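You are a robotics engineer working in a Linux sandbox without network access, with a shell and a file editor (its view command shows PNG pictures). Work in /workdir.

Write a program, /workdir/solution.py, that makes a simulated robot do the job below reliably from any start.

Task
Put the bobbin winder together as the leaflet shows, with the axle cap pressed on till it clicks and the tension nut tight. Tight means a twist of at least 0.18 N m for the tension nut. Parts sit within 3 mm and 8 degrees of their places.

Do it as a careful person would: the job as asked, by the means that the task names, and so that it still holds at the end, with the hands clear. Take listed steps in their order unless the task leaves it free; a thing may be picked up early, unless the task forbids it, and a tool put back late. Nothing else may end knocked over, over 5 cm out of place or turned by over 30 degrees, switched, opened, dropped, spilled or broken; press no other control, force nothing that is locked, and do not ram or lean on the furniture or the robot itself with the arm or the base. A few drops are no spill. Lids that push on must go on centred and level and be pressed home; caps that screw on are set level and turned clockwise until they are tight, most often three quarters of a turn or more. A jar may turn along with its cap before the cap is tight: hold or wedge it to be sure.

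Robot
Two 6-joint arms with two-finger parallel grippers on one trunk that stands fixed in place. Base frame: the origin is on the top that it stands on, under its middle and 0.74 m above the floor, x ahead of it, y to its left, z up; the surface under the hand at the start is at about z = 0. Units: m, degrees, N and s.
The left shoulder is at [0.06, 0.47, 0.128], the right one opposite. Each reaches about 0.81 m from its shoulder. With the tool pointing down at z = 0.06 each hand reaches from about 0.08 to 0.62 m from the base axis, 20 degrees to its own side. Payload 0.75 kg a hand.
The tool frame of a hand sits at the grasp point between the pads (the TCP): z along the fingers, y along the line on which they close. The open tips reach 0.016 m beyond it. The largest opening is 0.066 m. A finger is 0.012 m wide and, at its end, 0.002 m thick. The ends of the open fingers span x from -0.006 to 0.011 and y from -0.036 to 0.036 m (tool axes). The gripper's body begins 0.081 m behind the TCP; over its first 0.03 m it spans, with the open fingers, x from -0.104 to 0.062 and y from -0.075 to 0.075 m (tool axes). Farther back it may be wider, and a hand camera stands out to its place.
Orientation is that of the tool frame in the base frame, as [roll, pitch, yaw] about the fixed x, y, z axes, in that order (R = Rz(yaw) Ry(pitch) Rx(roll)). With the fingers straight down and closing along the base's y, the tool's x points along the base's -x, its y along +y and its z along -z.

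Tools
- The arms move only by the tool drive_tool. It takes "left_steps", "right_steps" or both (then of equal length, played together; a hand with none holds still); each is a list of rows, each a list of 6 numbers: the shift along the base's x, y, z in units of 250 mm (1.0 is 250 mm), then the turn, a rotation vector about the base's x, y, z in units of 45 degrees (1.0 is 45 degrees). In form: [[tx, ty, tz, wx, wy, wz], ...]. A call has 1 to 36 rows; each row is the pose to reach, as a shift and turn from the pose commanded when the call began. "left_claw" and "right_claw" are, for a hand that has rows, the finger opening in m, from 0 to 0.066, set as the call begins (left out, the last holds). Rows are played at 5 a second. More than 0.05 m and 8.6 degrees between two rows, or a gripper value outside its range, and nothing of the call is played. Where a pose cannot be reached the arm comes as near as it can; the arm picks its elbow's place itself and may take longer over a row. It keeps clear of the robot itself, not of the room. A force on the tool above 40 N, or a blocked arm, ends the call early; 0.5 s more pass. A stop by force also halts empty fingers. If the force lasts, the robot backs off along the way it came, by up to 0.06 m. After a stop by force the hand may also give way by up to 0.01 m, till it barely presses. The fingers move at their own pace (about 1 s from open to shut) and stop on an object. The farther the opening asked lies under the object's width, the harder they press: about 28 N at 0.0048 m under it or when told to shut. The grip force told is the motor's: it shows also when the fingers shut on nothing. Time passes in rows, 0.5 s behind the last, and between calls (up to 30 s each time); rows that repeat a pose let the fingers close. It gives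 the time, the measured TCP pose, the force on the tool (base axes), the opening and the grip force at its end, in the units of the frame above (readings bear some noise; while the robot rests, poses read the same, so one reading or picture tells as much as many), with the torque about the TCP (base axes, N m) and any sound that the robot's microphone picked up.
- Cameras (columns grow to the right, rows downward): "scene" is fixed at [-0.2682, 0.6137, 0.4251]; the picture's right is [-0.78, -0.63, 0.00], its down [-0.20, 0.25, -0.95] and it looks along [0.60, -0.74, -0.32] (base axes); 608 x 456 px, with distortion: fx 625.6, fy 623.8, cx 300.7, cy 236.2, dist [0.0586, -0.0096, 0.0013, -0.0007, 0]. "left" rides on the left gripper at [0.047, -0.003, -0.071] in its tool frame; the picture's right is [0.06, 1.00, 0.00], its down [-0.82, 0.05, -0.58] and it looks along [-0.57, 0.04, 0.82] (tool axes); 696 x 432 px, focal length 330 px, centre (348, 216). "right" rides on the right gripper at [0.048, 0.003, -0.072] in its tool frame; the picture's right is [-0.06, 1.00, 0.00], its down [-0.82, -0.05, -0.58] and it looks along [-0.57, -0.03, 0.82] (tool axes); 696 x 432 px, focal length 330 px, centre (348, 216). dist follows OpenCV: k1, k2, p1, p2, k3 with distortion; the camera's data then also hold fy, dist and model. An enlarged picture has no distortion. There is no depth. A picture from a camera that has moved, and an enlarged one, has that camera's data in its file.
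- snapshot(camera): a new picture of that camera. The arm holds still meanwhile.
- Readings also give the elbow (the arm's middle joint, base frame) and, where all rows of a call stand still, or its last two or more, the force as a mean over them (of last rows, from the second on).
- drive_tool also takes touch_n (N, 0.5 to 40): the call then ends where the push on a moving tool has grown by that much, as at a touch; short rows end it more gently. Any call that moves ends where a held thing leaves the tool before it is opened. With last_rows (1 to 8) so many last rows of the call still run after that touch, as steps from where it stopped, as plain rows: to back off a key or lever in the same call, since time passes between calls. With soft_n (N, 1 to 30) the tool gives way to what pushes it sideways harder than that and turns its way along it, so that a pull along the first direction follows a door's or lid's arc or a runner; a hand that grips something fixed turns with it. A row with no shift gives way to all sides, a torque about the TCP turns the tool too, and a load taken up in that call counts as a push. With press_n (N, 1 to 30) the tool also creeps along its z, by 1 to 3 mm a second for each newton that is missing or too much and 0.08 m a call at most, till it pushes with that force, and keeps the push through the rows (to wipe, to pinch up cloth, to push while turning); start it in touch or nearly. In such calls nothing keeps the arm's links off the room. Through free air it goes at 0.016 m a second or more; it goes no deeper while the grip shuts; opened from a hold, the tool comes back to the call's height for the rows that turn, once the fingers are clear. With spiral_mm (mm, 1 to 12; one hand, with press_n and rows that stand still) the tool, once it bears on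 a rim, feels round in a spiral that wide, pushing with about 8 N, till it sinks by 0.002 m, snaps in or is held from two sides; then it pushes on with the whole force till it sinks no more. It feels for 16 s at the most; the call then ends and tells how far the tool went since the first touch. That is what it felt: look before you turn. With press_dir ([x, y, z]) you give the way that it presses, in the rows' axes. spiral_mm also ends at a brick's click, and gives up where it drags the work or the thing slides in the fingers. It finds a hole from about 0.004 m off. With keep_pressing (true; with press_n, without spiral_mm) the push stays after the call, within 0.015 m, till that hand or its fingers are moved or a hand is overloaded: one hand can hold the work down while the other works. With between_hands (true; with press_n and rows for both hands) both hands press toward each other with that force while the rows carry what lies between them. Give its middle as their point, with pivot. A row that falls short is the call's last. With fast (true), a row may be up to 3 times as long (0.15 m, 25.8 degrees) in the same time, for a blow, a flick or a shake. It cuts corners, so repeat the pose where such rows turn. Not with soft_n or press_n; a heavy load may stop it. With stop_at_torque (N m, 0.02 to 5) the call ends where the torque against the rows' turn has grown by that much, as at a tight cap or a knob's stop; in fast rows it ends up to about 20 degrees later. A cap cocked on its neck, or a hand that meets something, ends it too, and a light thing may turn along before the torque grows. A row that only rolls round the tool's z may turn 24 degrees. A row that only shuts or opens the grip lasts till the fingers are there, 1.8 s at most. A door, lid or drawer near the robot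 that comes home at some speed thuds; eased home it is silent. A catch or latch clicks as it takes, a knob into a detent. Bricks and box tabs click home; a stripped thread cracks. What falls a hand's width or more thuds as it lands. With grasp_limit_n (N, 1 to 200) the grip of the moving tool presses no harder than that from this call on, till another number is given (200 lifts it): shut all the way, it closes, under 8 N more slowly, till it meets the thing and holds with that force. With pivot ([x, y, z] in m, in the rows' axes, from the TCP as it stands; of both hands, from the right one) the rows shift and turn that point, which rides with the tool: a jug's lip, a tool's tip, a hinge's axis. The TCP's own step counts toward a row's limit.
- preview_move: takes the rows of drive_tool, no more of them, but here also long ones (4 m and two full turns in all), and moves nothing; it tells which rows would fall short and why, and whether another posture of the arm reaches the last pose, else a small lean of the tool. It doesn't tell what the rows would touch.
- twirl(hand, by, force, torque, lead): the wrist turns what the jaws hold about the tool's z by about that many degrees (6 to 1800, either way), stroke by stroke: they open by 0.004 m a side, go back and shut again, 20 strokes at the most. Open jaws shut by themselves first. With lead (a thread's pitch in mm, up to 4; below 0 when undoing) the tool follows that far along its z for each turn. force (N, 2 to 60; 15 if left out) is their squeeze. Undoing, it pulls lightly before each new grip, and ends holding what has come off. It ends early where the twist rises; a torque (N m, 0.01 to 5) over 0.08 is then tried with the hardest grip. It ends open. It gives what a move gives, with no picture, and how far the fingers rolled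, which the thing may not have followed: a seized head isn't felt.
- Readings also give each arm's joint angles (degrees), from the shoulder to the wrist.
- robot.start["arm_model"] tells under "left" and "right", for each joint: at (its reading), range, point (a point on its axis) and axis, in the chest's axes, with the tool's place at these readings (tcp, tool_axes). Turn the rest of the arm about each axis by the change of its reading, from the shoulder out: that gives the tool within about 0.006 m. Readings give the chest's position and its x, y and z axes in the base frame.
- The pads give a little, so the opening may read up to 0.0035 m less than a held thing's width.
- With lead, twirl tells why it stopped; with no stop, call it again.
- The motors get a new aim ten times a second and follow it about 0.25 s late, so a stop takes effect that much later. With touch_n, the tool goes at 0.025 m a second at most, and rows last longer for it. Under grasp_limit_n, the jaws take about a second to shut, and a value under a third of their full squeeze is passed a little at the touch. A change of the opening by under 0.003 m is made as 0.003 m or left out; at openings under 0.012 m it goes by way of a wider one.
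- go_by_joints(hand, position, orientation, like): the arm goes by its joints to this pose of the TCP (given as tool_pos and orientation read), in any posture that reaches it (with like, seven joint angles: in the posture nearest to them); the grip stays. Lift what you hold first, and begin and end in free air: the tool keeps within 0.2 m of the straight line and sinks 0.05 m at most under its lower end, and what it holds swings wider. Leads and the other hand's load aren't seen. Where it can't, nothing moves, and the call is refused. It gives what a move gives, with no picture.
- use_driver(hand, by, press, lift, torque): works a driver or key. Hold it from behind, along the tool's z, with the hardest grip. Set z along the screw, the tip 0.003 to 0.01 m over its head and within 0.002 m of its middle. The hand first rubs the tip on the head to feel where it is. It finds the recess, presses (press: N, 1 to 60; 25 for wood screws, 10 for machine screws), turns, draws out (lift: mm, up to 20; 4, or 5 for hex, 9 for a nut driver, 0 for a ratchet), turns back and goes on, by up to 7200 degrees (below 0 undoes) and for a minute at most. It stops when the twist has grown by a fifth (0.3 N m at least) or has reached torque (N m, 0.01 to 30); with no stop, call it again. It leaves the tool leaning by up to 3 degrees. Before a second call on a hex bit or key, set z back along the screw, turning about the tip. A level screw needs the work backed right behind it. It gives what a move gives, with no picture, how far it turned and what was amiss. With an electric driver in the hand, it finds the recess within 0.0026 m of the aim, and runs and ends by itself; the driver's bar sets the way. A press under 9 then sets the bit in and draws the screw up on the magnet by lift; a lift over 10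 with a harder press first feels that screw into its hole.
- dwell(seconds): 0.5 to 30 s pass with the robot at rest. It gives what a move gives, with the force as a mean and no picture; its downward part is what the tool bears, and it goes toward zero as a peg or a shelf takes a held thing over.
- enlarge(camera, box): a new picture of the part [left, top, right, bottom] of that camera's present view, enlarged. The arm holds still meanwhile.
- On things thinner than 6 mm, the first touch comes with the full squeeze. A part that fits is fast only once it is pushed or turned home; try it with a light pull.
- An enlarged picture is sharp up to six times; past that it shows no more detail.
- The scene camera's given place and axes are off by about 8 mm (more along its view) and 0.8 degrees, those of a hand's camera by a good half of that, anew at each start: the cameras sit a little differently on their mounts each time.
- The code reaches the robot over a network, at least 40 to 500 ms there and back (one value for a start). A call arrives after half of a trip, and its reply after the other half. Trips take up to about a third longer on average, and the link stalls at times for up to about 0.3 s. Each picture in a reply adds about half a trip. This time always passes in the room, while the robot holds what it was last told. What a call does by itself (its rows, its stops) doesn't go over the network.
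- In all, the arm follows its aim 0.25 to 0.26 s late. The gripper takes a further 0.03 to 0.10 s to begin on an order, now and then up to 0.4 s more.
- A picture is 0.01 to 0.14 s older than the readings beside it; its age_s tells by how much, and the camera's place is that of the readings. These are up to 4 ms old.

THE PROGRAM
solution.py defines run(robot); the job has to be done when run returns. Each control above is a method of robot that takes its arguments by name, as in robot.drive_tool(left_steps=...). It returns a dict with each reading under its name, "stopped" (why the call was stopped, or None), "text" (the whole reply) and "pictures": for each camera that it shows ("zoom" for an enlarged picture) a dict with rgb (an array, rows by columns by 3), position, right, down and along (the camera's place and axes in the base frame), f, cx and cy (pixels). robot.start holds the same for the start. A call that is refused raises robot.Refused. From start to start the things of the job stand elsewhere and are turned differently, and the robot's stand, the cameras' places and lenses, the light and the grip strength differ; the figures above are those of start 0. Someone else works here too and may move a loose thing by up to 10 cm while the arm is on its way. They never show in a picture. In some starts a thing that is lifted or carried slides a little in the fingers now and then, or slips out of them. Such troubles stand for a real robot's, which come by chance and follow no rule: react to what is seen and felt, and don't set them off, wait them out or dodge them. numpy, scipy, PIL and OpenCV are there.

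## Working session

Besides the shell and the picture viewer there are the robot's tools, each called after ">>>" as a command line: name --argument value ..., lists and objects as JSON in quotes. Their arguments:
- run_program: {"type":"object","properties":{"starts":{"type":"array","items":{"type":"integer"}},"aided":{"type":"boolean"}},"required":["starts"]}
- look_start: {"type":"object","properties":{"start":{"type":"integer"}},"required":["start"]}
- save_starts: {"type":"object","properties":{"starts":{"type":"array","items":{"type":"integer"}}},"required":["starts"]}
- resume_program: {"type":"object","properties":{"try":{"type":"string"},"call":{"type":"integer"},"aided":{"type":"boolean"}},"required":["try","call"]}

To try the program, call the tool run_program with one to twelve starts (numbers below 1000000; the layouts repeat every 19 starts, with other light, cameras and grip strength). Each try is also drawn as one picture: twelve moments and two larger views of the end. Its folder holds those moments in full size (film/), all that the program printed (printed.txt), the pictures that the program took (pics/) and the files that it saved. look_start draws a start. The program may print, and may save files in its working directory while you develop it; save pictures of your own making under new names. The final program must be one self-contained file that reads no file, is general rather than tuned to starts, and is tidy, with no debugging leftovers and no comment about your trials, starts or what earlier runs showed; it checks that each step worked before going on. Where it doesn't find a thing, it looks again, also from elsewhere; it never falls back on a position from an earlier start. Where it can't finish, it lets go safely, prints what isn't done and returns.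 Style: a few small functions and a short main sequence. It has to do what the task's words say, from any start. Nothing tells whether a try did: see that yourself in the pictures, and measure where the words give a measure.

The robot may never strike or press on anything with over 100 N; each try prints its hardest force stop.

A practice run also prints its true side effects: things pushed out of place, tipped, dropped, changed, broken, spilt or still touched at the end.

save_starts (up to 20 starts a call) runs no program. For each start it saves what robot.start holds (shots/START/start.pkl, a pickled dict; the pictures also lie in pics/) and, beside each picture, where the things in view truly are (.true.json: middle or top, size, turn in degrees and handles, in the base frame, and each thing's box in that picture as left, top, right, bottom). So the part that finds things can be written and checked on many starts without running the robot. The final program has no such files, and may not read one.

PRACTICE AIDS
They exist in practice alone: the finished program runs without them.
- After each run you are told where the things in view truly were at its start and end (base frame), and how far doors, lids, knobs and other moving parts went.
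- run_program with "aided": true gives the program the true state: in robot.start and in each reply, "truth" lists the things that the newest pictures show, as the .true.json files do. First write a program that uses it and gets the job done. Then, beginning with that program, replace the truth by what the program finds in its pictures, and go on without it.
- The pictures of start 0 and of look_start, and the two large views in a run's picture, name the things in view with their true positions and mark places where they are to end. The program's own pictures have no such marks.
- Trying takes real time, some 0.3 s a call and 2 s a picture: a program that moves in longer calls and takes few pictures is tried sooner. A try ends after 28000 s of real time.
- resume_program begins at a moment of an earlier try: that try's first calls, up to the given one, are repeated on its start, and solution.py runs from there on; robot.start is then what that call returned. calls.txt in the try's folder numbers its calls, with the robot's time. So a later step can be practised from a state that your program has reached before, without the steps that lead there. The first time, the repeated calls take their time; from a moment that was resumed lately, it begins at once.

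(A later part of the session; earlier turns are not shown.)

```bash
cd /workdir && cat src/g_find.py src/h_plan.py
```

```text
# ---------------------------------------------------------------- measuring things from near by

def vantages(bench, point):
    """Arms and poses for seeing the point at a slant, each from another side, the easiest first."""
    drums, options = bench.drums(), []
    others = [drum for drum in drums if np.hypot(*(drum[:2] - point[:2])) > 3 * MM]
    for arm, yaw, lean in product(bench.arms, YAWS[::2], (-25, -12, 0, 15, 30, 45)):
        pose = looking_pose(arm, point, yaw, lean, 0.2)
        eye = carry(pose, arm.mount[:3, 3])
        cost = (effort(bench, arm, pose, OPEN, drums, 0) + abs(angle(eye - point, Z) - 32) / 12
                + 8 * behind(circle(point, 0.012, 8)[:, :3], eye, others).mean() + 0.3 * abs(arm.joints_for(pose)[5]))
        options += [(cost, arm, pose, eye - point)] * bool(np.isfinite(cost))
    while options:
        _, arm, pose, ray = min(options, key=lambda option: option[0])
        yield arm, pose
        options = [option for option in options if angle(option[3], ray) > 30]


def measure(bench, arm, part, guess, shift, tilt):
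    """The part's pose from an enlarged picture, or None if it is not near the guess."""
    view = arm.look_at(carry(guess, part.height / 2 * Z), part.size + 2 * np.max(shift))
    found = fit_part(view, part, guess, shift, tilt, bench.hidden_by(without=part))
    dbg("measure", part.name, "moved", F(difference(guess, found.pose)[:3] * 1e3), "tilt", F(angle(found.pose[:3, 2], Z)), "share", F(found.share, 2), found.count)
    if not good(found, 0.4, 30):
        return None
    return find_handle(view, found.pose) if part is WHEEL and arm.load is None else found.pose


def look_over(bench):
    """Finds the base anew, wherever it is, in pictures from above. Gives these pictures."""
    views, hidden = [view for arm in bench.arms for view, _ in look_round(bench, arm)], bench.hidden_by()
    found = best_of(fit_base([view], bench.base, 0.012, 3.0, bench.fitted, hidden) for view in views)
    if not good(found, 0.7, 120):
        found = best_of(find_base(view, bench.fitted) for view in views)
    dbg("look over", F(difference(bench.base, found.pose)[:3] * 1e3), F(np.degrees(difference(bench.base, found.pose)[3:]), 2), F(found.share, 2), found.count)
    if not good(found, 0.55, 100):
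        raise Trouble("the winder base was not found")
    guess = frame(upright(found.pose)[:3, :3], (*found.pose[:2, 3], PLATE_TOP))
    bench.base = fit_base(views, guess, (3 * MM, 3 * MM, MM), (0.1, 0.1, 2.0), bench.fitted, hidden).pose
    return views


def measure_base(bench, arm, pin, tool):
    """Brings the base's pose up to date from wide pictures and close ones of the pin, taken at or near this pose."""
    seen = False
    for pose in islice(clear_views(bench, arm, tool), 3):
        bench.travel(arm, pose)
        views = [arm.look(), arm.look_at(carry(bench.base, pin.foot + pin.top / 2 * Z), 0.06)]
        for shift, most_doubt in ((3 * MM, 3 * MM), (0.012, 1.5 * MM)):
            found = fit_base(views, bench.base, shift, (0.4, 0.4, 4.0), bench.fitted, bench.hidden_by())
            doubt = np.sqrt(np.diag(found.spread)[:3].max())
            dbg("base moved", F(difference(bench.base, found.pose)[:3] * 1e3), F(np.degrees(difference(bench.base, found.pose)[3:]), 2), "share", F(found.share, 2), found.count, "sd", F(np.sqrt(np.diag(found.spread))[:3] * 1e3, 2), "sight", base_in_sight(bench, arm, pose))
            if good(found) and doubt < most_doubt and abs(found.pose[2, 3] - PLATE_TOP) < 6 * MM:
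                bench.base, seen = found.pose, True
                if doubt < MM:
                    return
                break
    if not seen:
        look_over(bench)
        raise Trouble("the winder base was not seen where it had been")


def height_on_pin(bench, part, expected=0.0, arm=None):
    """How far above its seat the part is on its pin, or None. One that is seen askew there counts as loose.

    An arm that has just left the part looks first.
    """
    seat = bench.seat(part)
    for arm, vantage in chain([(arm, None)] if arm else [], islice(vantages(bench, seat[:3, 3]), 2)):
        arm.set_gap(OPEN)
        if vantage is not None:
            measure_base(bench, arm, part.pin, vantage)
            bench.travel(arm, vantage)
        pose = measure(bench, arm, part, shifted(bench.seat(part), expected * Z), 2.5 * MM, 4.0)
        if pose is not None:
            x, y, height = carry(inverse(bench.seat(part)), pose[:3, 3])
            if np.hypot(x, y) < 2.5 * MM and angle(pose[:3, 2], Z) < 6 and -2.3 * MM < height < part.play + 2.3 * MM:
                bench.loose.pop(part, None)
                return height
            if height > 0:
                bench.loose[part] = pose
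    return None


# ---------------------------------------------------------------- finding parts on the table

CELL = 2 * MM
TINT_AXES = np.array([(1, -1, 0), (0, 1, -1), (1 / 6, 1 / 6, 1 / 6)], np.float32)


def table_maps(bench, views):
    """Points all over the table and, for each view, their tints and which of them it shows."""
    grid = np.stack(np.meshgrid(np.arange(-0.16, 0.62, CELL), np.arange(-0.54, 0.54, CELL), [0.0]), -1)[:, :, 0]
    level = bench.level(grid)
    grid[..., 2] = level + 0.01
    maps = []
    for view in views:
        shown = view.shows(grid) & (unit(view.eye - grid)[..., 2] > 0.5)
        if (shown & (level == BOARD[2])).sum() > 1000:
            logs = np.log(cv2.GaussianBlur(sample(view.colour, view.pixels(grid)), (0, 0), 1.2) + 12)
            maps.append(((logs - np.median(logs[shown & (level == BOARD[2])], axis=0)) @ TINT_AXES.T, shown))
    return grid, maps


def spots_like(bench, part, grid, maps):
    """The places that have the part's tint and differ from all round them, the likeliest first."""
    reach = (part.size + 8 * MM) / CELL
    scores, counts = np.zeros(grid.shape[:2]), np.full(grid.shape[:2], 0.5)
    for tints, shown in maps:
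        around = [np.where(np.roll(shown, step, (0, 1)), np.linalg.norm(tints - np.roll(tints, step, (0, 1)), axis=2), 0.08)
                  for step in circle(0, reach, 16)[:, :2].round().astype(int)]
        contrast = np.partition(around, 1, axis=0)[1]
        unlike = np.min([np.linalg.norm(tints - tint, axis=2) for tint in part.tints], axis=0)
        scores += shown * contrast / (contrast + 0.12) / (1 + (unlike / 0.22) ** 4)
        counts += shown
    scores = cv2.GaussianBlur(scores / counts, (0, 0), part.radius / 2 / CELL)
    x, y, _ = np.moveaxis(grid, -1, 0)
    ahead, beside, _ = np.moveaxis(carry(inverse(bench.board), grid), -1, 0)
    scores[(ahead > BOARD[0] / 2 + 0.022) & (abs(beside) < 0.23) | (abs(beside) > 0.39) | (x < 0.01)] *= 0.35
    scores[(ahead > BOARD[0] / 2 + 0.04) & (abs(beside) < 0.21)] = 0
    for drum in set(bench.drums()) - set(bench.pegs):
        scores[np.hypot(x - drum[0], y - drum[1]) < drum[2] + 4 * MM] = 0
    peaks = (scores == maximum_filter(scores, int(2 * reach))) & (scores > 0.05)
    dbg("spots", part.name, *(f"{F(p[:2] * 1e3, 0)} ({s:.2f})" for s, p in sorted(zip(scores[peaks], grid[peaks]), key=lambda spot: -spot[0])[:4]))
    return grid[peaks][np.argsort(-scores[peaks])]


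def standing_or_lying(part, pose):
    """A measured pose, put exactly on end if it is nearly so."""
    axis = pose[:3, 2]
    if min(angle(axis, Z), angle(axis, -Z)) > 8:
        return pose
    return turned(pose, turn_onto(axis, np.sign(axis[2]) * Z), carry(pose, part.grip * Z))


def agree(part, a, b):
    middles = [carry(found.pose, part.height / 2 * Z) for found in (a, b)]
    return np.linalg.norm(np.subtract(*middles)) < 7 * MM and angle(a.pose[:3, 2], b.pose[:3, 2]) < 10


def identify(bench, suspects, point):
    """Looks closely at a point for one of these parts. A doubtful fit has to hold in a picture from another side."""
    guesses, views, hidden = [], [], bench.hidden_by()
    for arm, vantage in islice(vantages(bench, point), 3):
        arm.set_gap(OPEN)
        bench.travel(arm, vantage)
        view = arm.look_at(point, max(part.size for part in suspects) * 1.3 + 0.01)
        new = [(view, part, found) for part in suspects for found in ways_to_lie(view, part, point - 0.01 * Z, hidden)]
        new = [guess for guess in new if guess[2].share > 0.38 and bench.has_room(guess[1], guess[2].pose)]
        sure = [(merit(found), view, part, found) for _, part, found in new if found.share > 0.72 and angle(found.pose[:3, 2], Z) < 8]
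        for (own, part, found), other in [] if sure else chain(product(guesses, [view]), product(new, views)):
            again = fit_part(other, part, found.pose, 2 * MM, 3.0, hidden)
            if agree(part, found, again) and found.share + again.share > 1.0 and min(found.count, again.count) > 50:
                sure.append((merit(found) + merit(again), own, part, found))
        dbg("identify", F(point[:2] * 1e3, 0), "new", *(f"{p.name[-3:]}/{angle(f.pose[:3, 2], Z):.0f}/{f.share:.2f}" for _, p, f in sorted(new, key=lambda g: -merit(g[2]))[:4]), "sure", *(f"{p.name[-3:]}/{angle(f.pose[:3, 2], Z):.0f}/{m:.0f}" for m, _, p, f in sorted(sure, key=lambda g: -g[0])[:4]))
        if sure:
            _, view, part, found = max(sure, key=lambda entry: entry[0])
            return note_place(bench, part, find_handle(view, found.pose) if part is WHEEL else found.pose)
        guesses, views = guesses + new, views + [view]
        if len(views) > 1 and not guesses:
            return


def note_place(bench, part, pose):
    """Notes where a part lies, with its y level if it is round, and the peg that it stands on."""
    pose = standing_or_lying(part, pose)
    if part is not WHEEL and abs(pose[2, 2]) < 0.999:
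        across = np.cross(Z, pose[:3, 2]) @ pose[:3, :3]
        pose = spun(pose, heading(across) - 90)
    bench.loose[part] = pose
    dbg("FOUND", part.name, F(carry(pose, part.height / 2 * Z) * 1e3), "tilt", F(angle(pose[:3, 2], Z)))
    if pose[2, 2] > 0.999 and pose[2, 3] > bench.level(pose[:3, 3]) + 4 * MM:
        bench.pegs.append((*pose[:2, 3], 0.007, 0, pose[2, 3] + 0.012))


def find_parts(bench, views, most):
    """For each part whose place is not known, looks closely at so many spots in these pictures that are like it."""
    def missing():
        return [part for part in PARTS if part not in bench.loose and part not in bench.fitted]

    grid, maps = table_maps(bench, views)
    for part in sorted(missing(), key=lambda part: -part.size):
        for point in spots_like(bench, part, grid, maps)[:most] if part in missing() else ():
            alike = [other for other in missing() if other.tints is part.tints and other.rings is not part.rings]
            with suppress(Trouble):
                identify(bench, [part] + alike, point)
            if part in bench.loose:
                break

# ---------------------------------------------------------------- choosing how to take a part and where to put it

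YAWS = np.arange(0, 360, 15)
LEANS = (0, 12, -12, 24, -24, 34, -34, 44, -44)
HOVER = 0.045
WIDE, AJAR = 0.02, 0.01  # how much wider than a part the fingers are before taking it and on leaving it
Plan = namedtuple("Plan", "effort arm yaw lean")


def off_the_table(bench, tool, width):
    """The pose, raised if the fingertips would touch what is under them."""
    corners = carry(tool, [TIP + (x * 4.8 * MM, y * width / 2, 0) for x in (1, -1) for y in (1, -1)])
    return shifted(tool, max((bench.level(corners) + 0.7 * MM - corners[:, 2]).max(), 0) * Z)


def grasp_pose(bench, part, place, yaw, lean):
    """The hand's pose for taking a part at this place; yaw and lean count in the part's own frame."""
    axes = pointing_down(yaw, lean)
    bite = np.clip((part.grip - part.tips - 4.8 * MM * abs(axes[2, 0])) / max(-axes[2, 2], 0.2), 0, 11 * MM)
    return off_the_table(bench, place @ frame(axes, part.grip * Z - axes @ (TIP - bite * Z)), part.width)


def effort(bench, arm, tool, gap, drums, rise):
    """How awkward a pose is that the hand comes down to from so high above it; infinite if it can't."""
    if abs(tool[2, 1]) > 0.25 or tool[2, 2] > -0.6:
        return np.inf
    strain = arm.strain(tool)
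    if strain > 1 or arm.strain(shifted(tool, rise * Z)) > 1.1:
        return np.inf
    clearance = bench.clearance(tool, gap, drums)
    if clearance < MM:
        return np.inf
    return strain ** 2 + 2 * strain ** 10 + 4 * max(1 - clearance / 0.012, 0) ** 2 + 3 * arm.mishaps_near(tool)


def taking_effort(bench, arm, part, place, yaw, lean):
    tool = grasp_pose(bench, part, place, yaw, lean)
    drums = bench.drums(without=part) + part_drums(part, place)[len(part.drums):]
    return effort(bench, arm, tool, min(part.width + WIDE, OPEN), drums, HOVER) + 0.1 * abs(arm.joints_for(tool)[5])


def beside(bench, pin):
    """The drums of everything but this pin and what is on it."""
    return [drum for drum in bench.drums() if np.hypot(*(drum[:2] - carry(bench.base, pin.foot)[:2])) > MM]


def leaving_effort(bench, arm, part, goal, held):
    """As effort, for leaving the held part at the goal. What lies right under the goal is no obstacle."""
    drums = [drum for drum in bench.drums(without=part) if np.hypot(*(drum[:2] - goal[:2, 3])) > MM]
    return effort(bench, arm, goal @ inverse(held), part.width + AJAR, drums, part.pin.top - part.seat + 5 * MM)


def turning_cost(part, yaw):
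    """The wheel is to have its handle where the leaflet shows it; the other parts are round."""
    return (part is WHEEL) * (yaw % 360 != 0) * (6 + abs(wrapped(yaw)) / 30)


def best_plan(bench, part, place, goal, turns=YAWS):
    """The easiest way for one hand to take a part from its place to the goal, or None if there is none."""
    best = Plan(np.inf, None, 0, 0)
    for lean, arm in product(LEANS, bench.arms):
        leaning = (lean / 20) ** 2 + 0.3 * (lean < 0)
        if leaning > best.effort:
            continue
        taking = [taking_effort(bench, arm, part, place, yaw, lean) for yaw in YAWS]
        if np.isfinite(taking).any():
            leaving = {yaw: leaving_effort(bench, arm, part, goal, inverse(grasp_pose(bench, part, goal, yaw, lean)) @ goal)
                       for yaw in YAWS}
            best = min([best] + [Plan(leaning + cost + leaving[(yaw + by) % 360] + turning_cost(part, by), arm, yaw, lean)
                                 for cost, yaw in zip(taking, YAWS) for by in turns], key=lambda plan: plan.effort)
    return best if best.arm else None


def best_pick(bench, part, place):
    """The easiest way to take a part as nearly from its top as may be, or None if there is none."""
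    best = min((Plan(taking_effort(bench, arm, part, place, yaw, lean) + abs(lean) / 8, arm, yaw, lean)
                for arm, yaw, lean in product(bench.arms, YAWS, range(-176, 177, 8))), key=lambda plan: plan.effort)
    return best if np.isfinite(best.effort) else None


def best_rest(bench, arm):
    """The hand's pose that leaves its load on a free spot, as nearly upright as may be, or None if there is none."""
    part, drums = arm.load, bench.drums(without=arm.load)
    options = [(angle(place[:3, 2], Z) / 4 + rank / 4, place) for rank, spot in enumerate(free_spots(bench, part)[:8])
               for place in (resting(part, pointing_down(yaw, lean) @ arm.held[:3, :3], spot) for yaw, lean in product(YAWS, LEANS))]
    least, best = np.inf, None
    for cost, place in sorted(options, key=lambda option: option[0]):
        if cost < least:
            tool = off_the_table(bench, place @ inverse(arm.held), part.width)
            cost += effort(bench, arm, tool, part.width + AJAR, drums, 0.03) + 0.1 * abs(arm.joints_for(tool)[5])
            cost += (part is WHEEL) * angle(place[:3, 0], bench.base[:3, 0]) / 60
            least, best = min((least, best), (cost, tool), key=lambda option: option[0])
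    return best


def base_in_sight(bench, arm, tool):
    """How many samples of the base's outline the camera would see past the fingers and their load."""
    view = View(arm.lens, tool @ arm.mount, tool, arm.gap)
    drums = part_drums(arm.load, tool @ arm.held) if arm.load else []
    outline = partial(base_outline, fitted=bench.fitted)
    return len(placed_outline(view, outline, bench.base, lambda _, points: behind(points, view.eye, drums))[0])


def clear_views(bench, arm, tool):
    """Poses for seeing the base: this one unless too much is hidden, then near ones that face other ways."""
    def cost(pose):
        away = np.linalg.norm(arm.joints_for(pose) - arm.joints_for(tool))
        return 3 * max(arm.strain(pose), 0.9) + away / 2 - min(base_in_sight(bench, arm, pose), 160) / 60

    given = [tool] * (base_in_sight(bench, arm, tool) > 90)
    yield from given
    near = (frame(pointing_down(yaw, lean), tool[:3, 3] + (x, y, 0.01))
            for yaw, lean, x, y in product(YAWS[::2], (-20, 0, 20), (-0.08, 0, 0.08), (-0.08, 0, 0.08)))
    for pose in sorted((pose for pose in near if np.isfinite(effort(bench, arm, pose, arm.gap, ROBOT, 0))), key=cost):
        if all(angle(pose[:3, 1], other[:3, 1]) > 40 for other in given):
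            given.append(pose)
            yield pose


def best_turn(bench, arm, goal):
    """How to turn the held part at the goal so that the hand gets there with ease and sees much of the base."""
    def cost(yaw):
        tool = spun(goal, yaw) @ inverse(arm.held)
        return (leaving_effort(bench, arm, arm.load, spun(goal, yaw), arm.held) + turning_cost(arm.load, yaw)
                + 0.1 * abs(arm.joints_for(tool)[5] - arm.joints[5]) - base_in_sight(bench, arm, shifted(tool, 0.1 * Z)) / 150)

    least, yaw = min((cost(yaw), yaw) for yaw in YAWS)
    return yaw if np.isfinite(least) else None


def free_spots(bench, part):
    """Places on the board with room for the part and the fingers, those that both hands reach best first."""
    grid = carry(bench.board, list(product(np.arange(-0.12, 0.13, 0.03), np.arange(-0.24, 0.25, 0.03), [BOARD[2]])))
    x, y, radius, _, _ = np.transpose(bench.drums(without=part))[..., None]
    room = np.minimum((np.hypot(grid[:, 0] - x, grid[:, 1] - y) - radius).min(0), beside_plate(bench.base, grid))
    return sorted(grid[room > part.size + 0.025], key=lambda spot: np.hypot(spot[0] - 0.28, spot[1]))


def pressing_pose(bench, yaw, lean, above=0.0):
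    """The shut hand with its fingertips on the axle cap."""
    axes = pointing_down(yaw, lean)
    return frame(axes, carry(bench.seat(CAP), (CAP.height + above) * Z) - axes @ TIP)


def best_press(bench):
    """The easiest way to press on the axle cap."""
    plans = [Plan(effort(bench, arm, pressing_pose(bench, yaw, lean), 0.0, beside(bench, AXLE), HOVER) + (lean / 15) ** 2
                  + 0.1 * abs(arm.joints_for(pressing_pose(bench, yaw, lean))[5]), arm, yaw, lean)
             for arm, yaw, lean in product(bench.arms, YAWS, LEANS)]
    return min(plans, key=lambda plan: plan.effort)


def nut_pose(bench, yaw, lean, above=0.0):
    """The hand with the nut's rim between its pads and its fingertips just above the discs."""
    axes = pointing_down(yaw, lean)
    return frame(axes, carry(bench.seat(NUT), (0.011 + above) * Z) - axes @ (2 * MM, 0, 9 * MM))


def best_stroke(bench):
    """The longest clockwise sweep round the stud that a hand can make with little lean; its yaw is a list."""
    yaws, drums, plans = np.arange(360, 0, -7.5), beside(bench, STUD), []
    for arm, lean in product(bench.arms, (0, 8, -8, 14, -14, 20, -20, 26, -26, 32, -32, 40, -40)):
        efforts = [effort(bench, arm, nut_pose(bench, yaw, lean), NUT.width + 0.012, drums, 0.02) for yaw in yaws]
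        for free, run in groupby(2 * list(zip(yaws, efforts)), key=lambda pair: pair[1] < 0.8):
            run, costs = zip(*run)
            if free and len(run) > 4:
                plans.append(Plan(np.mean(costs) + abs(lean) / 20 - len(run) / 8, arm, run, lean))
    if not plans:
        raise Trouble("no hand can turn the tension nut where it is")
    return min(plans, key=lambda plan: plan.effort)
```

```bash
cd /workdir && cat src/i_work.py src/j_steps.py src/z_run.py; cat build.py devtail.py
```

```text
# ---------------------------------------------------------------- taking parts and fitting them

TIGHT, MARGIN = 0.18, 0.07  # N m; the margin is for the unsteady friction of the wrist
PROBE = 8 * MM  # how far under a pin's tip a part is sent to feel whether it has gone on


def in_hand(bench, arm):
    """Measures anew how the part lies in the fingers, and checks that they still have it where they took it."""
    part = arm.load
    for shift, tilt in ((2.5 * MM, 4.0), (6 * MM, 15.0)) if arm.gap > 2 * MM else ():
        pose = measure(bench, arm, part, arm.pose @ arm.held, shift, tilt)
        if pose is not None:
            arm.held = inverse(arm.pose) @ pose
            dbg("in hand", F(arm.held[:3, 3] * 1e3), "axis", F(np.degrees(np.arcsin(arm.held[:2, 2]))), "gap", F(arm.gap * 1e3))
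            if arm.grips(part):
                return
    raise Trouble(f"the {part.name} is not in the fingers as it was")


def take(bench, part, plan):
    """Comes down on the part, looking twice on the way, and lifts it."""
    arm = plan.arm

    def grasp(above=0.0):
        return shifted(grasp_pose(bench, part, bench.loose[part], plan.yaw, plan.lean), above * Z)

    def look_again(shift):
        pose = measure(bench, arm, part, bench.loose.pop(part), shift, 3.0)
        if pose is None:
            raise Trouble(f"the {part.name} is not where it was")
        bench.loose[part] = standing_or_lying(part, pose)

    arm.set_gap(part.width + WIDE)
    bench.travel(arm, grasp(HOVER))
    look_again(np.array([6, 6, 4]) * MM)
    arm.follow(arm.route([grasp(0.025), grasp(5 * MM)], 0.012))
    look_again(2 * MM)
    arm.settle(grasp(), 0.9 * MM)
    dbg("at grasp", F(difference(grasp(), arm.pose)[:3] * 1e3))
    held = inverse(arm.pose) @ bench.loose.pop(part)
    arm.set_gap(0)
    if not arm.grips(part):
        raise Trouble(f"the fingers missed the {part.name}")
    arm.load, arm.held = part, shifted(held, -carry(held, part.grip * Z)[1] * Y)
    for each in bench.arms:
        each.clicked = False
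    arm.rise(0.03, 0.006)
    in_hand(bench, arm)


def let_go(arm, width):
    arm.ease()
    arm.load = None
    arm.set_gap(width + AJAR)
    arm.rise(0.05)


def set_down(bench, arm):
    """Leaves what the hand holds on a free spot."""
    part, tool = arm.load, best_rest(bench, arm)
    if tool is None:
        raise Trouble(f"there is no room for the {part.name}")
    place = tool @ arm.held
    dbg("SET DOWN", part.name, F(place[:3, 3] * 1e3), "tilt", F(angle(place[:3, 2], Z)), "lean", F(angle(tool[:3, 2], -Z)))
    bench.travel(arm, shifted(tool, 0.04 * Z))
    arm.settle(shifted(tool, 0.025 * Z), 3 * MM)
    arm.lower(shifted(tool, -MM * Z))
    let_go(arm, part.width)
    identify(bench, [part], np.r_[carry(place, part.height / 2 * Z)[:2], BOARD[2] + 0.01])


def slip_on(bench, arm):
    """Brings the held part over its pin, feels round for the pin's tip and slides the part down it."""
    part, top = arm.load, arm.load.pin.top
    yaw = best_turn(bench, arm, bench.seat(part))
    if yaw is None:
        raise Trouble(f"the {part.name} lies badly in the fingers")

    def at(height, aside=(0, 0, 0)):
        return spun(bench.seat(part), yaw) @ frame(position=(height - part.seat) * Z + aside) @ inverse(arm.held)

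    measure_base(bench, arm, part.pin, at(top + 0.07))
    bench.travel(arm, at(top + 0.07))
    in_hand(bench, arm)
    arm.follow(arm.route([at(top + 0.025), at(top + 6 * MM)], 0.012))
    for count in range(14):
        aside = turn(Z, 137.5 * count) @ X * 0.78 * MM * np.sqrt(max(count - 1, 0))
        in_hand(bench, arm)
        arm.settle(at(top + 2.5 * MM, aside), 0.6 * MM)
        dbg("over pin", F(difference(at(top + 2.5 * MM), arm.pose)[:3] * 1e3))
        short = arm.lower(at(top - PROBE, aside))
        dbg("lowered", F(difference(at(top - PROBE), arm.pose)[:3] * 1e3))
        if short < 0.55 * PROBE:
            short = arm.lower(at(part.seat + part.play + max(0.5 * MM - part.tips, 0)), 5 * MM)
            dbg("seated short", F(short * 1e3), "PECKS", count + 1)
            return let_go(arm, part.width)
        arm.follow(arm.route([at(top + 6 * MM)], 4 * MM))
    raise Trouble(f"the {part.name} does not go onto its pin")


def press_cap(bench):
    """Presses on the cap with the shut fingertips, harder and harder till it clicks. Gives the arm that did it."""
    _, arm, yaw, lean = best_press(bench)
    measure_base(bench, arm, AXLE, pressing_pose(bench, yaw, lean, 0.07))
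    bench.travel(arm, pressing_pose(bench, yaw, lean, 0.07))
    arm.set_gap(0)
    arm.follow(arm.route([pressing_pose(bench, yaw, lean, above) for above in (0.025, 8 * MM)], 0.012))
    arm.settle(pressing_pose(bench, yaw, lean, 6 * MM), 0.8 * MM)
    for depth in (5, 10, 14, 18, 22):
        reply = arm.drive(arm.route([pressing_pose(bench, yaw, lean, -depth * MM)], 3 * MM), free=False)
        dbg("press", depth, F(difference(pressing_pose(bench, yaw, lean), arm.pose)[:3] * 1e3), reply[arm.name + "_ft_force"], reply.get("heard"))
        if arm.clicked or reply["stopped"]:
            break
    arm.ease()
    arm.rise(0.05)
    if not arm.clicked:
        raise Trouble("the axle cap did not click")
    return arm


def turn_nut(arm, stroke, frictions):
    """Turns the gripped nut through the stroke, noting what the wrist's friction takes. Tells whether it gets stiff."""
    for poses in np.array_split(stroke, len(stroke) // 6 + 1):
        stopped = arm.sweep(poses, stop_at_torque=0.09)
        dbg("   turn", stopped, F(arm.twist - np.median(frictions), 2), F(arm.gap * 1e3), F(difference(poses[-1], arm.pose)[:3] * 1e3))
        if stopped or arm.twist - np.median(frictions) > 0.13 or not arm.grips(NUT):
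            return True
        frictions.append(arm.twist)
    return False


def holding_twist(arm, steps, friction):
    """Turns the gripped nut on in small steps till it is well past the mark. Gives the most twist that it bore."""
    most = 0.0
    for pose in steps:
        arm.sweep([pose])
        dbg("   twist", F(arm.twist - friction, 2), F(arm.gap * 1e3), F(difference(pose, arm.pose)[:3] * 1e3))
        most = max(most, arm.twist - friction)
        if most > TIGHT + MARGIN or not arm.grips(NUT):
            break
    return most


def screw_down(bench):
    """Turns the nut clockwise, stroke by stroke, till two or more fresh grips find it tight. Gives the arm that did it."""
    _, arm, yaws, lean = best_stroke(bench)
    dbg("STROKE", arm.name, lean, yaws[0], len(yaws))
    middle, frictions, stiff, excess = yaws[len(yaws) // 2], [], False, 0.0
    arm.set_gap(NUT.width + 0.012)
    measure_base(bench, arm, STUD, nut_pose(bench, middle, lean, 0.07))
    bench.travel(arm, nut_pose(bench, middle, lean, 0.07))
    stroke = [nut_pose(bench, yaw, lean) for yaw in yaws]
    arm.follow(arm.route([nut_pose(bench, middle, lean, above) for above in (0.025, 4 * MM)], 0.012))
    arm.settle(nut_pose(bench, middle, lean), MM)
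    for _ in range(14 + 400 // len(yaws)):
        reached = min(range(len(yaws)), key=lambda k: angle(stroke[k][:3, 1], arm.pose[:3, 1]))
        if abs(difference(stroke[reached], arm.pose)[:3]).max() > 8 * MM:
            raise Trouble("the fingers have come off the tension nut")
        arm.follow([arm.joints_for(pose) for pose in stroke[reached::-1]])
        frictions.append(-arm.twist)
        arm.settle(stroke[0], 0.8 * MM)
        arm.set_gap(0)
        dbg("stroke", F(difference(stroke[0], arm.pose)[:3] * 1e3), F(frictions[-1], 2), F(arm.gap * 1e3))
        if not arm.grips(NUT):
            raise Trouble("the fingers missed the tension nut")
        if stiff:
            steps = [nut_pose(bench, yaws[0] - by, lean) for by in range(6, 34, 3)]
            twist = holding_twist(arm, steps, np.median(frictions))
            stiff, excess = twist > 0.13, excess + np.clip(twist - TIGHT, 0, MARGIN)
        else:
            stiff, excess = turn_nut(arm, stroke[1:], frictions), 0.0
        if excess > 1.9 * MARGIN:
            let_go(arm, NUT.width)
            return arm
        arm.ease()
        arm.set_gap(NUT.width + 0.012)
    raise Trouble("the tension nut does not come tight")


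# ---------------------------------------------------------------- the steps of the leaflet

TRIES = 10  # for each part


def free_hands(bench):
    """Lifts empty hands clear and sets down what is still held."""
    for arm in bench.arms:
        if arm.load:
            arm.set_gap(0)
            with suppress(Trouble):
                in_hand(bench, arm)
        if arm.load and arm.gap > 2 * MM:
            set_down(bench, arm)
        elif arm.load or carry(arm.pose, TIP)[2] < CRUISE - 0.03:
            let_go(arm, arm.gap)


def look_for(bench, part):
    """Looks for a part that has gone astray: on its pin, where it may have fallen, and all over the table."""
    views = look_over(bench)
    if height_on_pin(bench, part, part.play) is not None:
        bench.fitted.append(part)
    find_parts(bench, views, 12)


def put_on(bench, part):
    """Takes the part to its pin or, if no hand can do that in one go, to a better place on the board."""
    plan = best_plan(bench, part, bench.loose[part], bench.seat(part))
    dbg("PLAN", part.name, plan and (plan.arm.name, plan.yaw, plan.lean, F(plan.effort)))
    if plan is None:
        plan = best_pick(bench, part, bench.loose[part])
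        dbg("PICK", part.name, plan and (plan.arm.name, plan.yaw, plan.lean, F(plan.effort)))
        if plan is None:
            del bench.loose[part]
            raise Trouble(f"no hand can take the {part.name}")
        take(bench, part, plan)
        return set_down(bench, plan.arm)
    take(bench, part, plan)
    slip_on(bench, plan.arm)
    if height_on_pin(bench, part, part.play, plan.arm) is None:
        raise Trouble(f"the {part.name} does not sit right")
    bench.fitted.append(part)


def fasten(bench, part):
    """Presses the cap home unless it has clicked already, and screws the nut down."""
    if part is NUT or part is CAP and not bench.clicked():
        height = height_on_pin(bench, part, 0.0, screw_down(bench) if part is NUT else press_cap(bench))
        if height is None:
            bench.fitted.remove(part)
        if height is None or height > 2.3 * MM:
            raise Trouble(f"the {part.name} is not right down")


def fit_on(bench, part):
    """Does one step of the leaflet. After a mishap it goes on from what it then finds."""
    for _ in range(TRIES):
        try:
            free_hands(bench)
            if part not in bench.loose and part not in bench.fitted:
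                look_for(bench, part)
            if part in bench.loose:
                put_on(bench, part)
            if part in bench.fitted:
                return fasten(bench, part)
        except Trouble as trouble:
            print(f"{trouble}; trying again")
            for arm in bench.arms:
                arm.mishaps.append(arm.pose)
            dbg("TROUBLE", trouble)
    raise Trouble(f"the {part.name} could not be fitted")


def withdraw(bench):
    """Leaves nothing in the hands and takes them clear of the work."""
    with suppress(Trouble):
        free_hands(bench)
    for arm in bench.arms:
        with suppress(Trouble):
            bench.park(arm)


def run(robot):
    bench, left = None, list(PARTS)
    try:
        bench = Bench(robot)
        find_parts(bench, survey(bench), 7)
        while left:
            fit_on(bench, left[0])
            left.pop(0)
    except Trouble as trouble:
        print(f"Stopped: {trouble}. Not done: {', '.join(part.name for part in left)}.")
    if bench:
        withdraw(bench)
    if not left:
        print("The bobbin winder is put together.")
import sys,glob
# build.py final | dev | main_x.py
mode=sys.argv[1]
s=''.join(open(f).read() for f in sorted(glob.glob('src/[a-y]_*.py')))
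s+=open(mode).read() if mode.endswith('.py') else open('src/z_run.py').read()
if mode=='final': s=''.join(l for l in s.splitlines(True) if not l.strip().startswith('dbg('))
else: s+=open('devtail.py').read()
if len(sys.argv)>2:
    import pickle,base64
    d=glob.glob(f'runs/{sys.argv[2]}*')[0]; start=pickle.load(open((glob.glob(f'runs/{sys.argv[4]}*')[0] if len(sys.argv)>4 else d)+'/log.pkl','rb'))[0]
    start={k:start[k] for k in('arm_model','chest position','pictures')}
    for p in start['pictures'].values(): p.pop('rgb')
    s+='_RESUME = %r\n'%base64.b64encode(pickle.dumps((pickle.load(open(d+'/states.pkl','rb'))[int(sys.argv[3])],start)))
open('solution.py','w').write(s); compile(s,'solution.py','exec'); print(len(s.splitlines()),'lines')


# ================================================================ development wrapper (not part of the final program)
import pickle as _pickle, traceback as _tb, time as _time
_LOG, _TRACE, _BENCH, _STATES = [], [], [], {}
_bench_init = Bench.__init__
def _binit(self, robot):
    _bench_init(self, robot); _BENCH.append(self)
Bench.__init__ = _binit
def _state():
    b = _BENCH[0]
    return _pickle.loads(_pickle.dumps(dict(arms=[{k: v for k, v in vars(a).items() if k not in ('robot', 'chain', 'lens', 'load', 'lookout_sides')} | {'load': a.load and a.load.name} for a in b.arms], pegs=b.pegs, base=b.base, board=b.board,
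                loose={p.name: v for p, v in b.loose.items()}, fitted=[p.name for p in b.fitted])))
def resumed(robot):
    import base64
    st, start = _pickle.loads(base64.b64decode(_RESUME)); b = Bench.__new__(Bench); b.arms = []; P = {p.name: p for p in PARTS}
    for d in st['arms']:
        a = Arm.__new__(Arm); vars(a).update(d); a.load = P.get(d.get('load')); a.robot = robot; a.clicked = False; a.mishaps = d.get("mishaps", []); a.lookout_sides = cycle((0.2, 0.11, 0.29)); a.lens = {**start['pictures'][a.name], 'rgb': np.zeros((432, 696, 3), np.uint8)}
        a.chain = Chain(start['arm_model'][a.name], frame(position=start['chest position'])); b.arms.append(a)
    b.base, b.board, b.loose, b.fitted = st['base'], st['board'], {P[n]: v for n, v in st['loose'].items()}, [P[n] for n in st['fitted']]
    b.pegs = st.get('pegs', []); _BENCH.append(b)
    return b
_view_init = View.__init__
def _init(self, picture, *a, **k):
    _view_init(self, picture, *a, **k); self.call = picture.get("call", 0); self.cam_name = picture.get("cam_name")
View.__init__ = _init
def _plain(x):
    if isinstance(x, View): return dict(view=x.call, cam=x.cam_name, camera=x.camera, tool=x.tool, gap=x.gap, f=x.f, middle=x.middle)
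    if isinstance(x, Part): return "part:" + x.name
    if isinstance(x, Arm): return "arm:" + x.name
    if isinstance(x, dict): return {_plain(k) if isinstance(k, Part) else k: _plain(v) for k, v in x.items()}
    if isinstance(x, (list, tuple)): return [_plain(v) for v in x]
    if isinstance(x, (np.ndarray, float, int, str, bool, type(None), np.generic)): return x
    return str(type(x))
def _traced(name):
    f = globals().get(name)
    if f is None: return
    def g(*a, **k):
        t = _time.process_time(); r = f(*a, **k)
        _TRACE.append((name, len(_LOG), _plain(a), _plain(k), _plain(r), _time.process_time() - t)); return r
    globals()[name] = g
for _n in ("fit_part", "fit_base", "fit_held", "find_base", "spot_parts"): _traced(_n)
class _Robot:
    def __init__(s, r):
        s._r = r; s.start = r.start; s.Refused = r.Refused
        for c, p in r.start.get("pictures", {}).items(): p["cam_name"] = c
    def __getattr__(s, n):
        def call(**k):
            if _BENCH: _STATES[len(_LOG)] = _state()
            r = getattr(s._r, n)(**k)
            for c, p in r.get("pictures", {}).items(): p["call"] = len(_LOG) + 1; p["cam_name"] = c
            _LOG.append((n, k, {**r, "pictures": {c: {a: b for a, b in p.items() if a != "rgb"} for c, p in r.get("pictures", {}).items()}}))
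            return r
        return call
def F(q, n=1): return ' '.join('%.*f' % (n, u) for u in np.ravel(q))
def dbg(*a): print("  [%d]" % len(_LOG), *a)
_run = run
def run(robot):
    try: _run(_Robot(robot))
    except Exception: print(_tb.format_exc())
    finally: _pickle.dump((robot.start, _LOG, _TRACE), open("log.pkl", "wb")); _pickle.dump(_STATES, open("states.pkl", "wb"))
_print = print
_OUT = []
def print(*a): _OUT.append(' '.join(map(str, a)))
_run2 = run
def run(robot):
    try: _run2(robot)
    finally:
        open('dbg.txt', 'w').write('\n'.join(_OUT) + '\n')
        _print('\n'.join(l[:150] for l in _OUT if not l.startswith('  [')))
```

```bash
cd /workdir && grep -n -E "spots|identify|FOUND|PLAN|PICK|TROUBLE|look over|calib|board" runs/035_start97/dbg.txt | cut -c1-190 | head -70; ls runs/035_start97
```

```text
1:  [30] calib 11 0.1 0.0 -0.2 -0.1 1.7 0.8 | 0.3 0.0 -0.4 -0.6 1.5 2.2 | tilt -0.1 0.1 -0.0 -0.0 0.1 0.1 rms 0.73 2.4 base 278.5 -103.0 26.0 -178.8
2:  [30] board 237.7 -21.6 2.1 0.1
3:  [30] spots crank wheel 286 -232 (0.30) 424 -118 (0.05)
4:  [33] identify 286 -232 new eel/0/0.90 sure eel/0/507
5:  [33] FOUND crank wheel 283.9 -230.4 22.3 tilt 0.0
6:  [33] spots thread spool 328 92 (0.22) 180 -410 (0.09) 122 -350 (0.07) 50 -30 (0.06)
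7:  [36] identify 328 92 new ool/1/0.78 sure ool/1/213
8:  [36] FOUND thread spool 325.2 86.2 32.3 tilt 0.0
9:  [36] spots tyred spindle 134 -32 (0.42) 98 -360 (0.33) 32 368 (0.31) 84 368 (0.30)
10:  [39] identify 134 -32 new dle/0/0.92 cap/169/0.48 cap/3/0.44 cap/165/0.45 sure dle/0/232
11:  [39] FOUND tyred spindle 131.3 -27.6 25.9 tilt 0.0
12:  [39] spots spool felt 312 228 (0.33)
13:  [43] identify 312 228 new elt/0/0.88 sure elt/0/220
14:  [43] FOUND spool felt 312.8 227.6 17.2 tilt 0.0
15:  [43] spots tension disc 236 158 (0.28) 424 -158 (0.25) 424 -108 (0.20) 236 228 (0.20)
16:  [46] identify 236 158 new isc/0/0.88 sure isc/0/169
17:  [46] FOUND tension disc 237.6 158.0 16.9 tilt 0.0
18:  [46] spots second tension disc 424 -158 (0.25) 424 -108 (0.20) 236 228 (0.20) 424 -34 (0.19)
19:  [50] identify 424 -158 new isc/99/0.64 isc/62/0.57 sure
20:  [53] identify 424 -158 new isc/99/0.66 isc/61/0.48 isc/101/0.48 isc/82/0.39 sure isc/61/160 isc/62/156
21:  [53] FOUND second tension disc 423.8 -143.6 17.6 tilt 60.9
22:  [53] spots tension nut 106 108 (0.56) 164 -192 (0.39) 424 -164 (0.14) 424 66 (0.11)
23:  [57] identify 106 108 new nut/1/0.79 bin/30/0.39 sure nut/1/85
24:  [57] FOUND tension nut 107.0 106.9 13.4 tilt 0.0
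25:  [57] spots axle cap 102 -346 (0.43) 30 366 (0.31) 266 -410 (0.30) 92 366 (0.30)
26:  [61] identify 102 -346 new cap/1/0.98 sure cap/1/135
27:  [61] FOUND axle cap 104.3 -346.0 7.5 tilt 0.0
28:  [61] spots bobbin 164 -192 (0.45) 90 108 (0.16) 424 -164 (0.15) 424 64 (0.12)
29:  [64] identify 164 -192 new bin/0/0.86 sure bin/0/126
30:  [64] FOUND bobbin 167.7 -190.4 19.6 tilt 0.0
31:  [64] PLAN tyred spindle ('right', np.int64(345), 24, '1.6')
46:  [93] PLAN crank wheel ('right', np.int64(150), 0, '0.0')
62:  [125] PLAN axle cap ('right', np.int64(60), 24, '1.4')
77:  [156] PLAN tension disc ('left', np.int64(300), 12, '0.9')
92:  [189] PLAN second tension disc None
93:  [189] PICK second tension disc None
95:  [189] TROUBLE no hand can take the second tension disc
96:  [206] look over -0.5 -0.3 -0.9 -0.18 0.07 -0.01 1.00 212
101:  [219] spots second tension disc 424 -156 (0.24) 448 218 (0.23) 424 -30 (0.20) 166 -104 (0.20)
102:  [223] identify 424 -156 new isc/99/0.65 isc/98/0.51 isc/65/0.39 sure
103:  [226] identify 424 -156 new isc/97/0.48 isc/61/0.46 isc/81/0.45 sure
104:  [230] identify 424 -156 new isc/92/0.67 isc/93/0.65 isc/85/0.49 isc/96/0.48 sure
105:  [234] identify 448 218 new isc/108/0.96 isc/60/0.68 isc/109/0.51 isc/121/0.38 sure
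106:  [237] identify 448 218 new isc/41/0.80 isc/82/0.80 isc/98/0.48 isc/98/0.47 sure isc/41/189
107:  [237] FOUND second tension disc 442.6 207.4 24.1 tilt 41.0
108:  [237] PLAN second tension disc None
109:  [237] PICK second tension disc None
111:  [237] TROUBLE no hand can take the second tension disc
112:  [255] look over 58.2 -39.5 -7.6 -3.68 -0.68 88.39 0.66 82
114:  [255] TROUBLE the winder base was not found
115:  [273] look over -0.5 0.6 -0.2 -0.30 -0.24 0.04 1.00 123
120:  [286] spots second tension disc 424 -158 (0.26) 240 228 (0.22) 424 -106 (0.20) 238 158 (0.20)
121:  [290] identify 424 -158 new isc/99/0.65 isc/60/0.52 isc/83/0.51 isc/83/0.48 sure
122:  [293] identify 424 -158 new isc/119/0.76 isc/99/0.64 isc/61/0.55 isc/101/0.49 sure isc/119/273 isc/60/201 isc/61/188
123:  [293] FOUND second tension disc 426.5 -148.5 13.7 tilt 119.4
124:  [293] PLAN second tension disc None
125:  [293] PICK second tension disc None
127:  [293] TROUBLE no hand can take the second tension disc
128:  [311] look over -0.7 0.2 0.2 -0.46 -0.21 -0.04 1.00 212
133:  [324] spots second tension disc 424 -158 (0.24) 448 218 (0.23) 236 232 (0.22) 424 -30 (0.20)
134:  [328] identify 424 -158 new isc/99/0.65 isc/61/0.58 isc/83/0.51 sure
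135:  [331] identify 424 -158 new isc/75/0.78 isc/76/0.52 sure
136:  [335] identify 448 218 new isc/108/0.95 isc/61/0.48 isc/83/0.40 isc/111/0.39 sure
137:  [338] identify 448 218 new isc/111/0.82 isc/109/0.80 isc/69/0.80 isc/45/0.74 sure isc/69/301 isc/111/228 isc/45/162
138:  [338] FOUND second tension disc 427.1 216.5 9.4 tilt 68.5
139:  [338] PLAN second tension disc None
140:  [338] PICK second tension disc None
142:  [338] TROUBLE no hand can take the second tension disc
143:  [355] look over 59.0 -36.5 -11.4 -3.98 -0.62 88.34 0.66 82
145:  [355] TROUBLE the winder base was not found
calls.txt
dbg.txt
film
film.png
log.pkl
pics
printed.txt
solution.py
states.pkl
```

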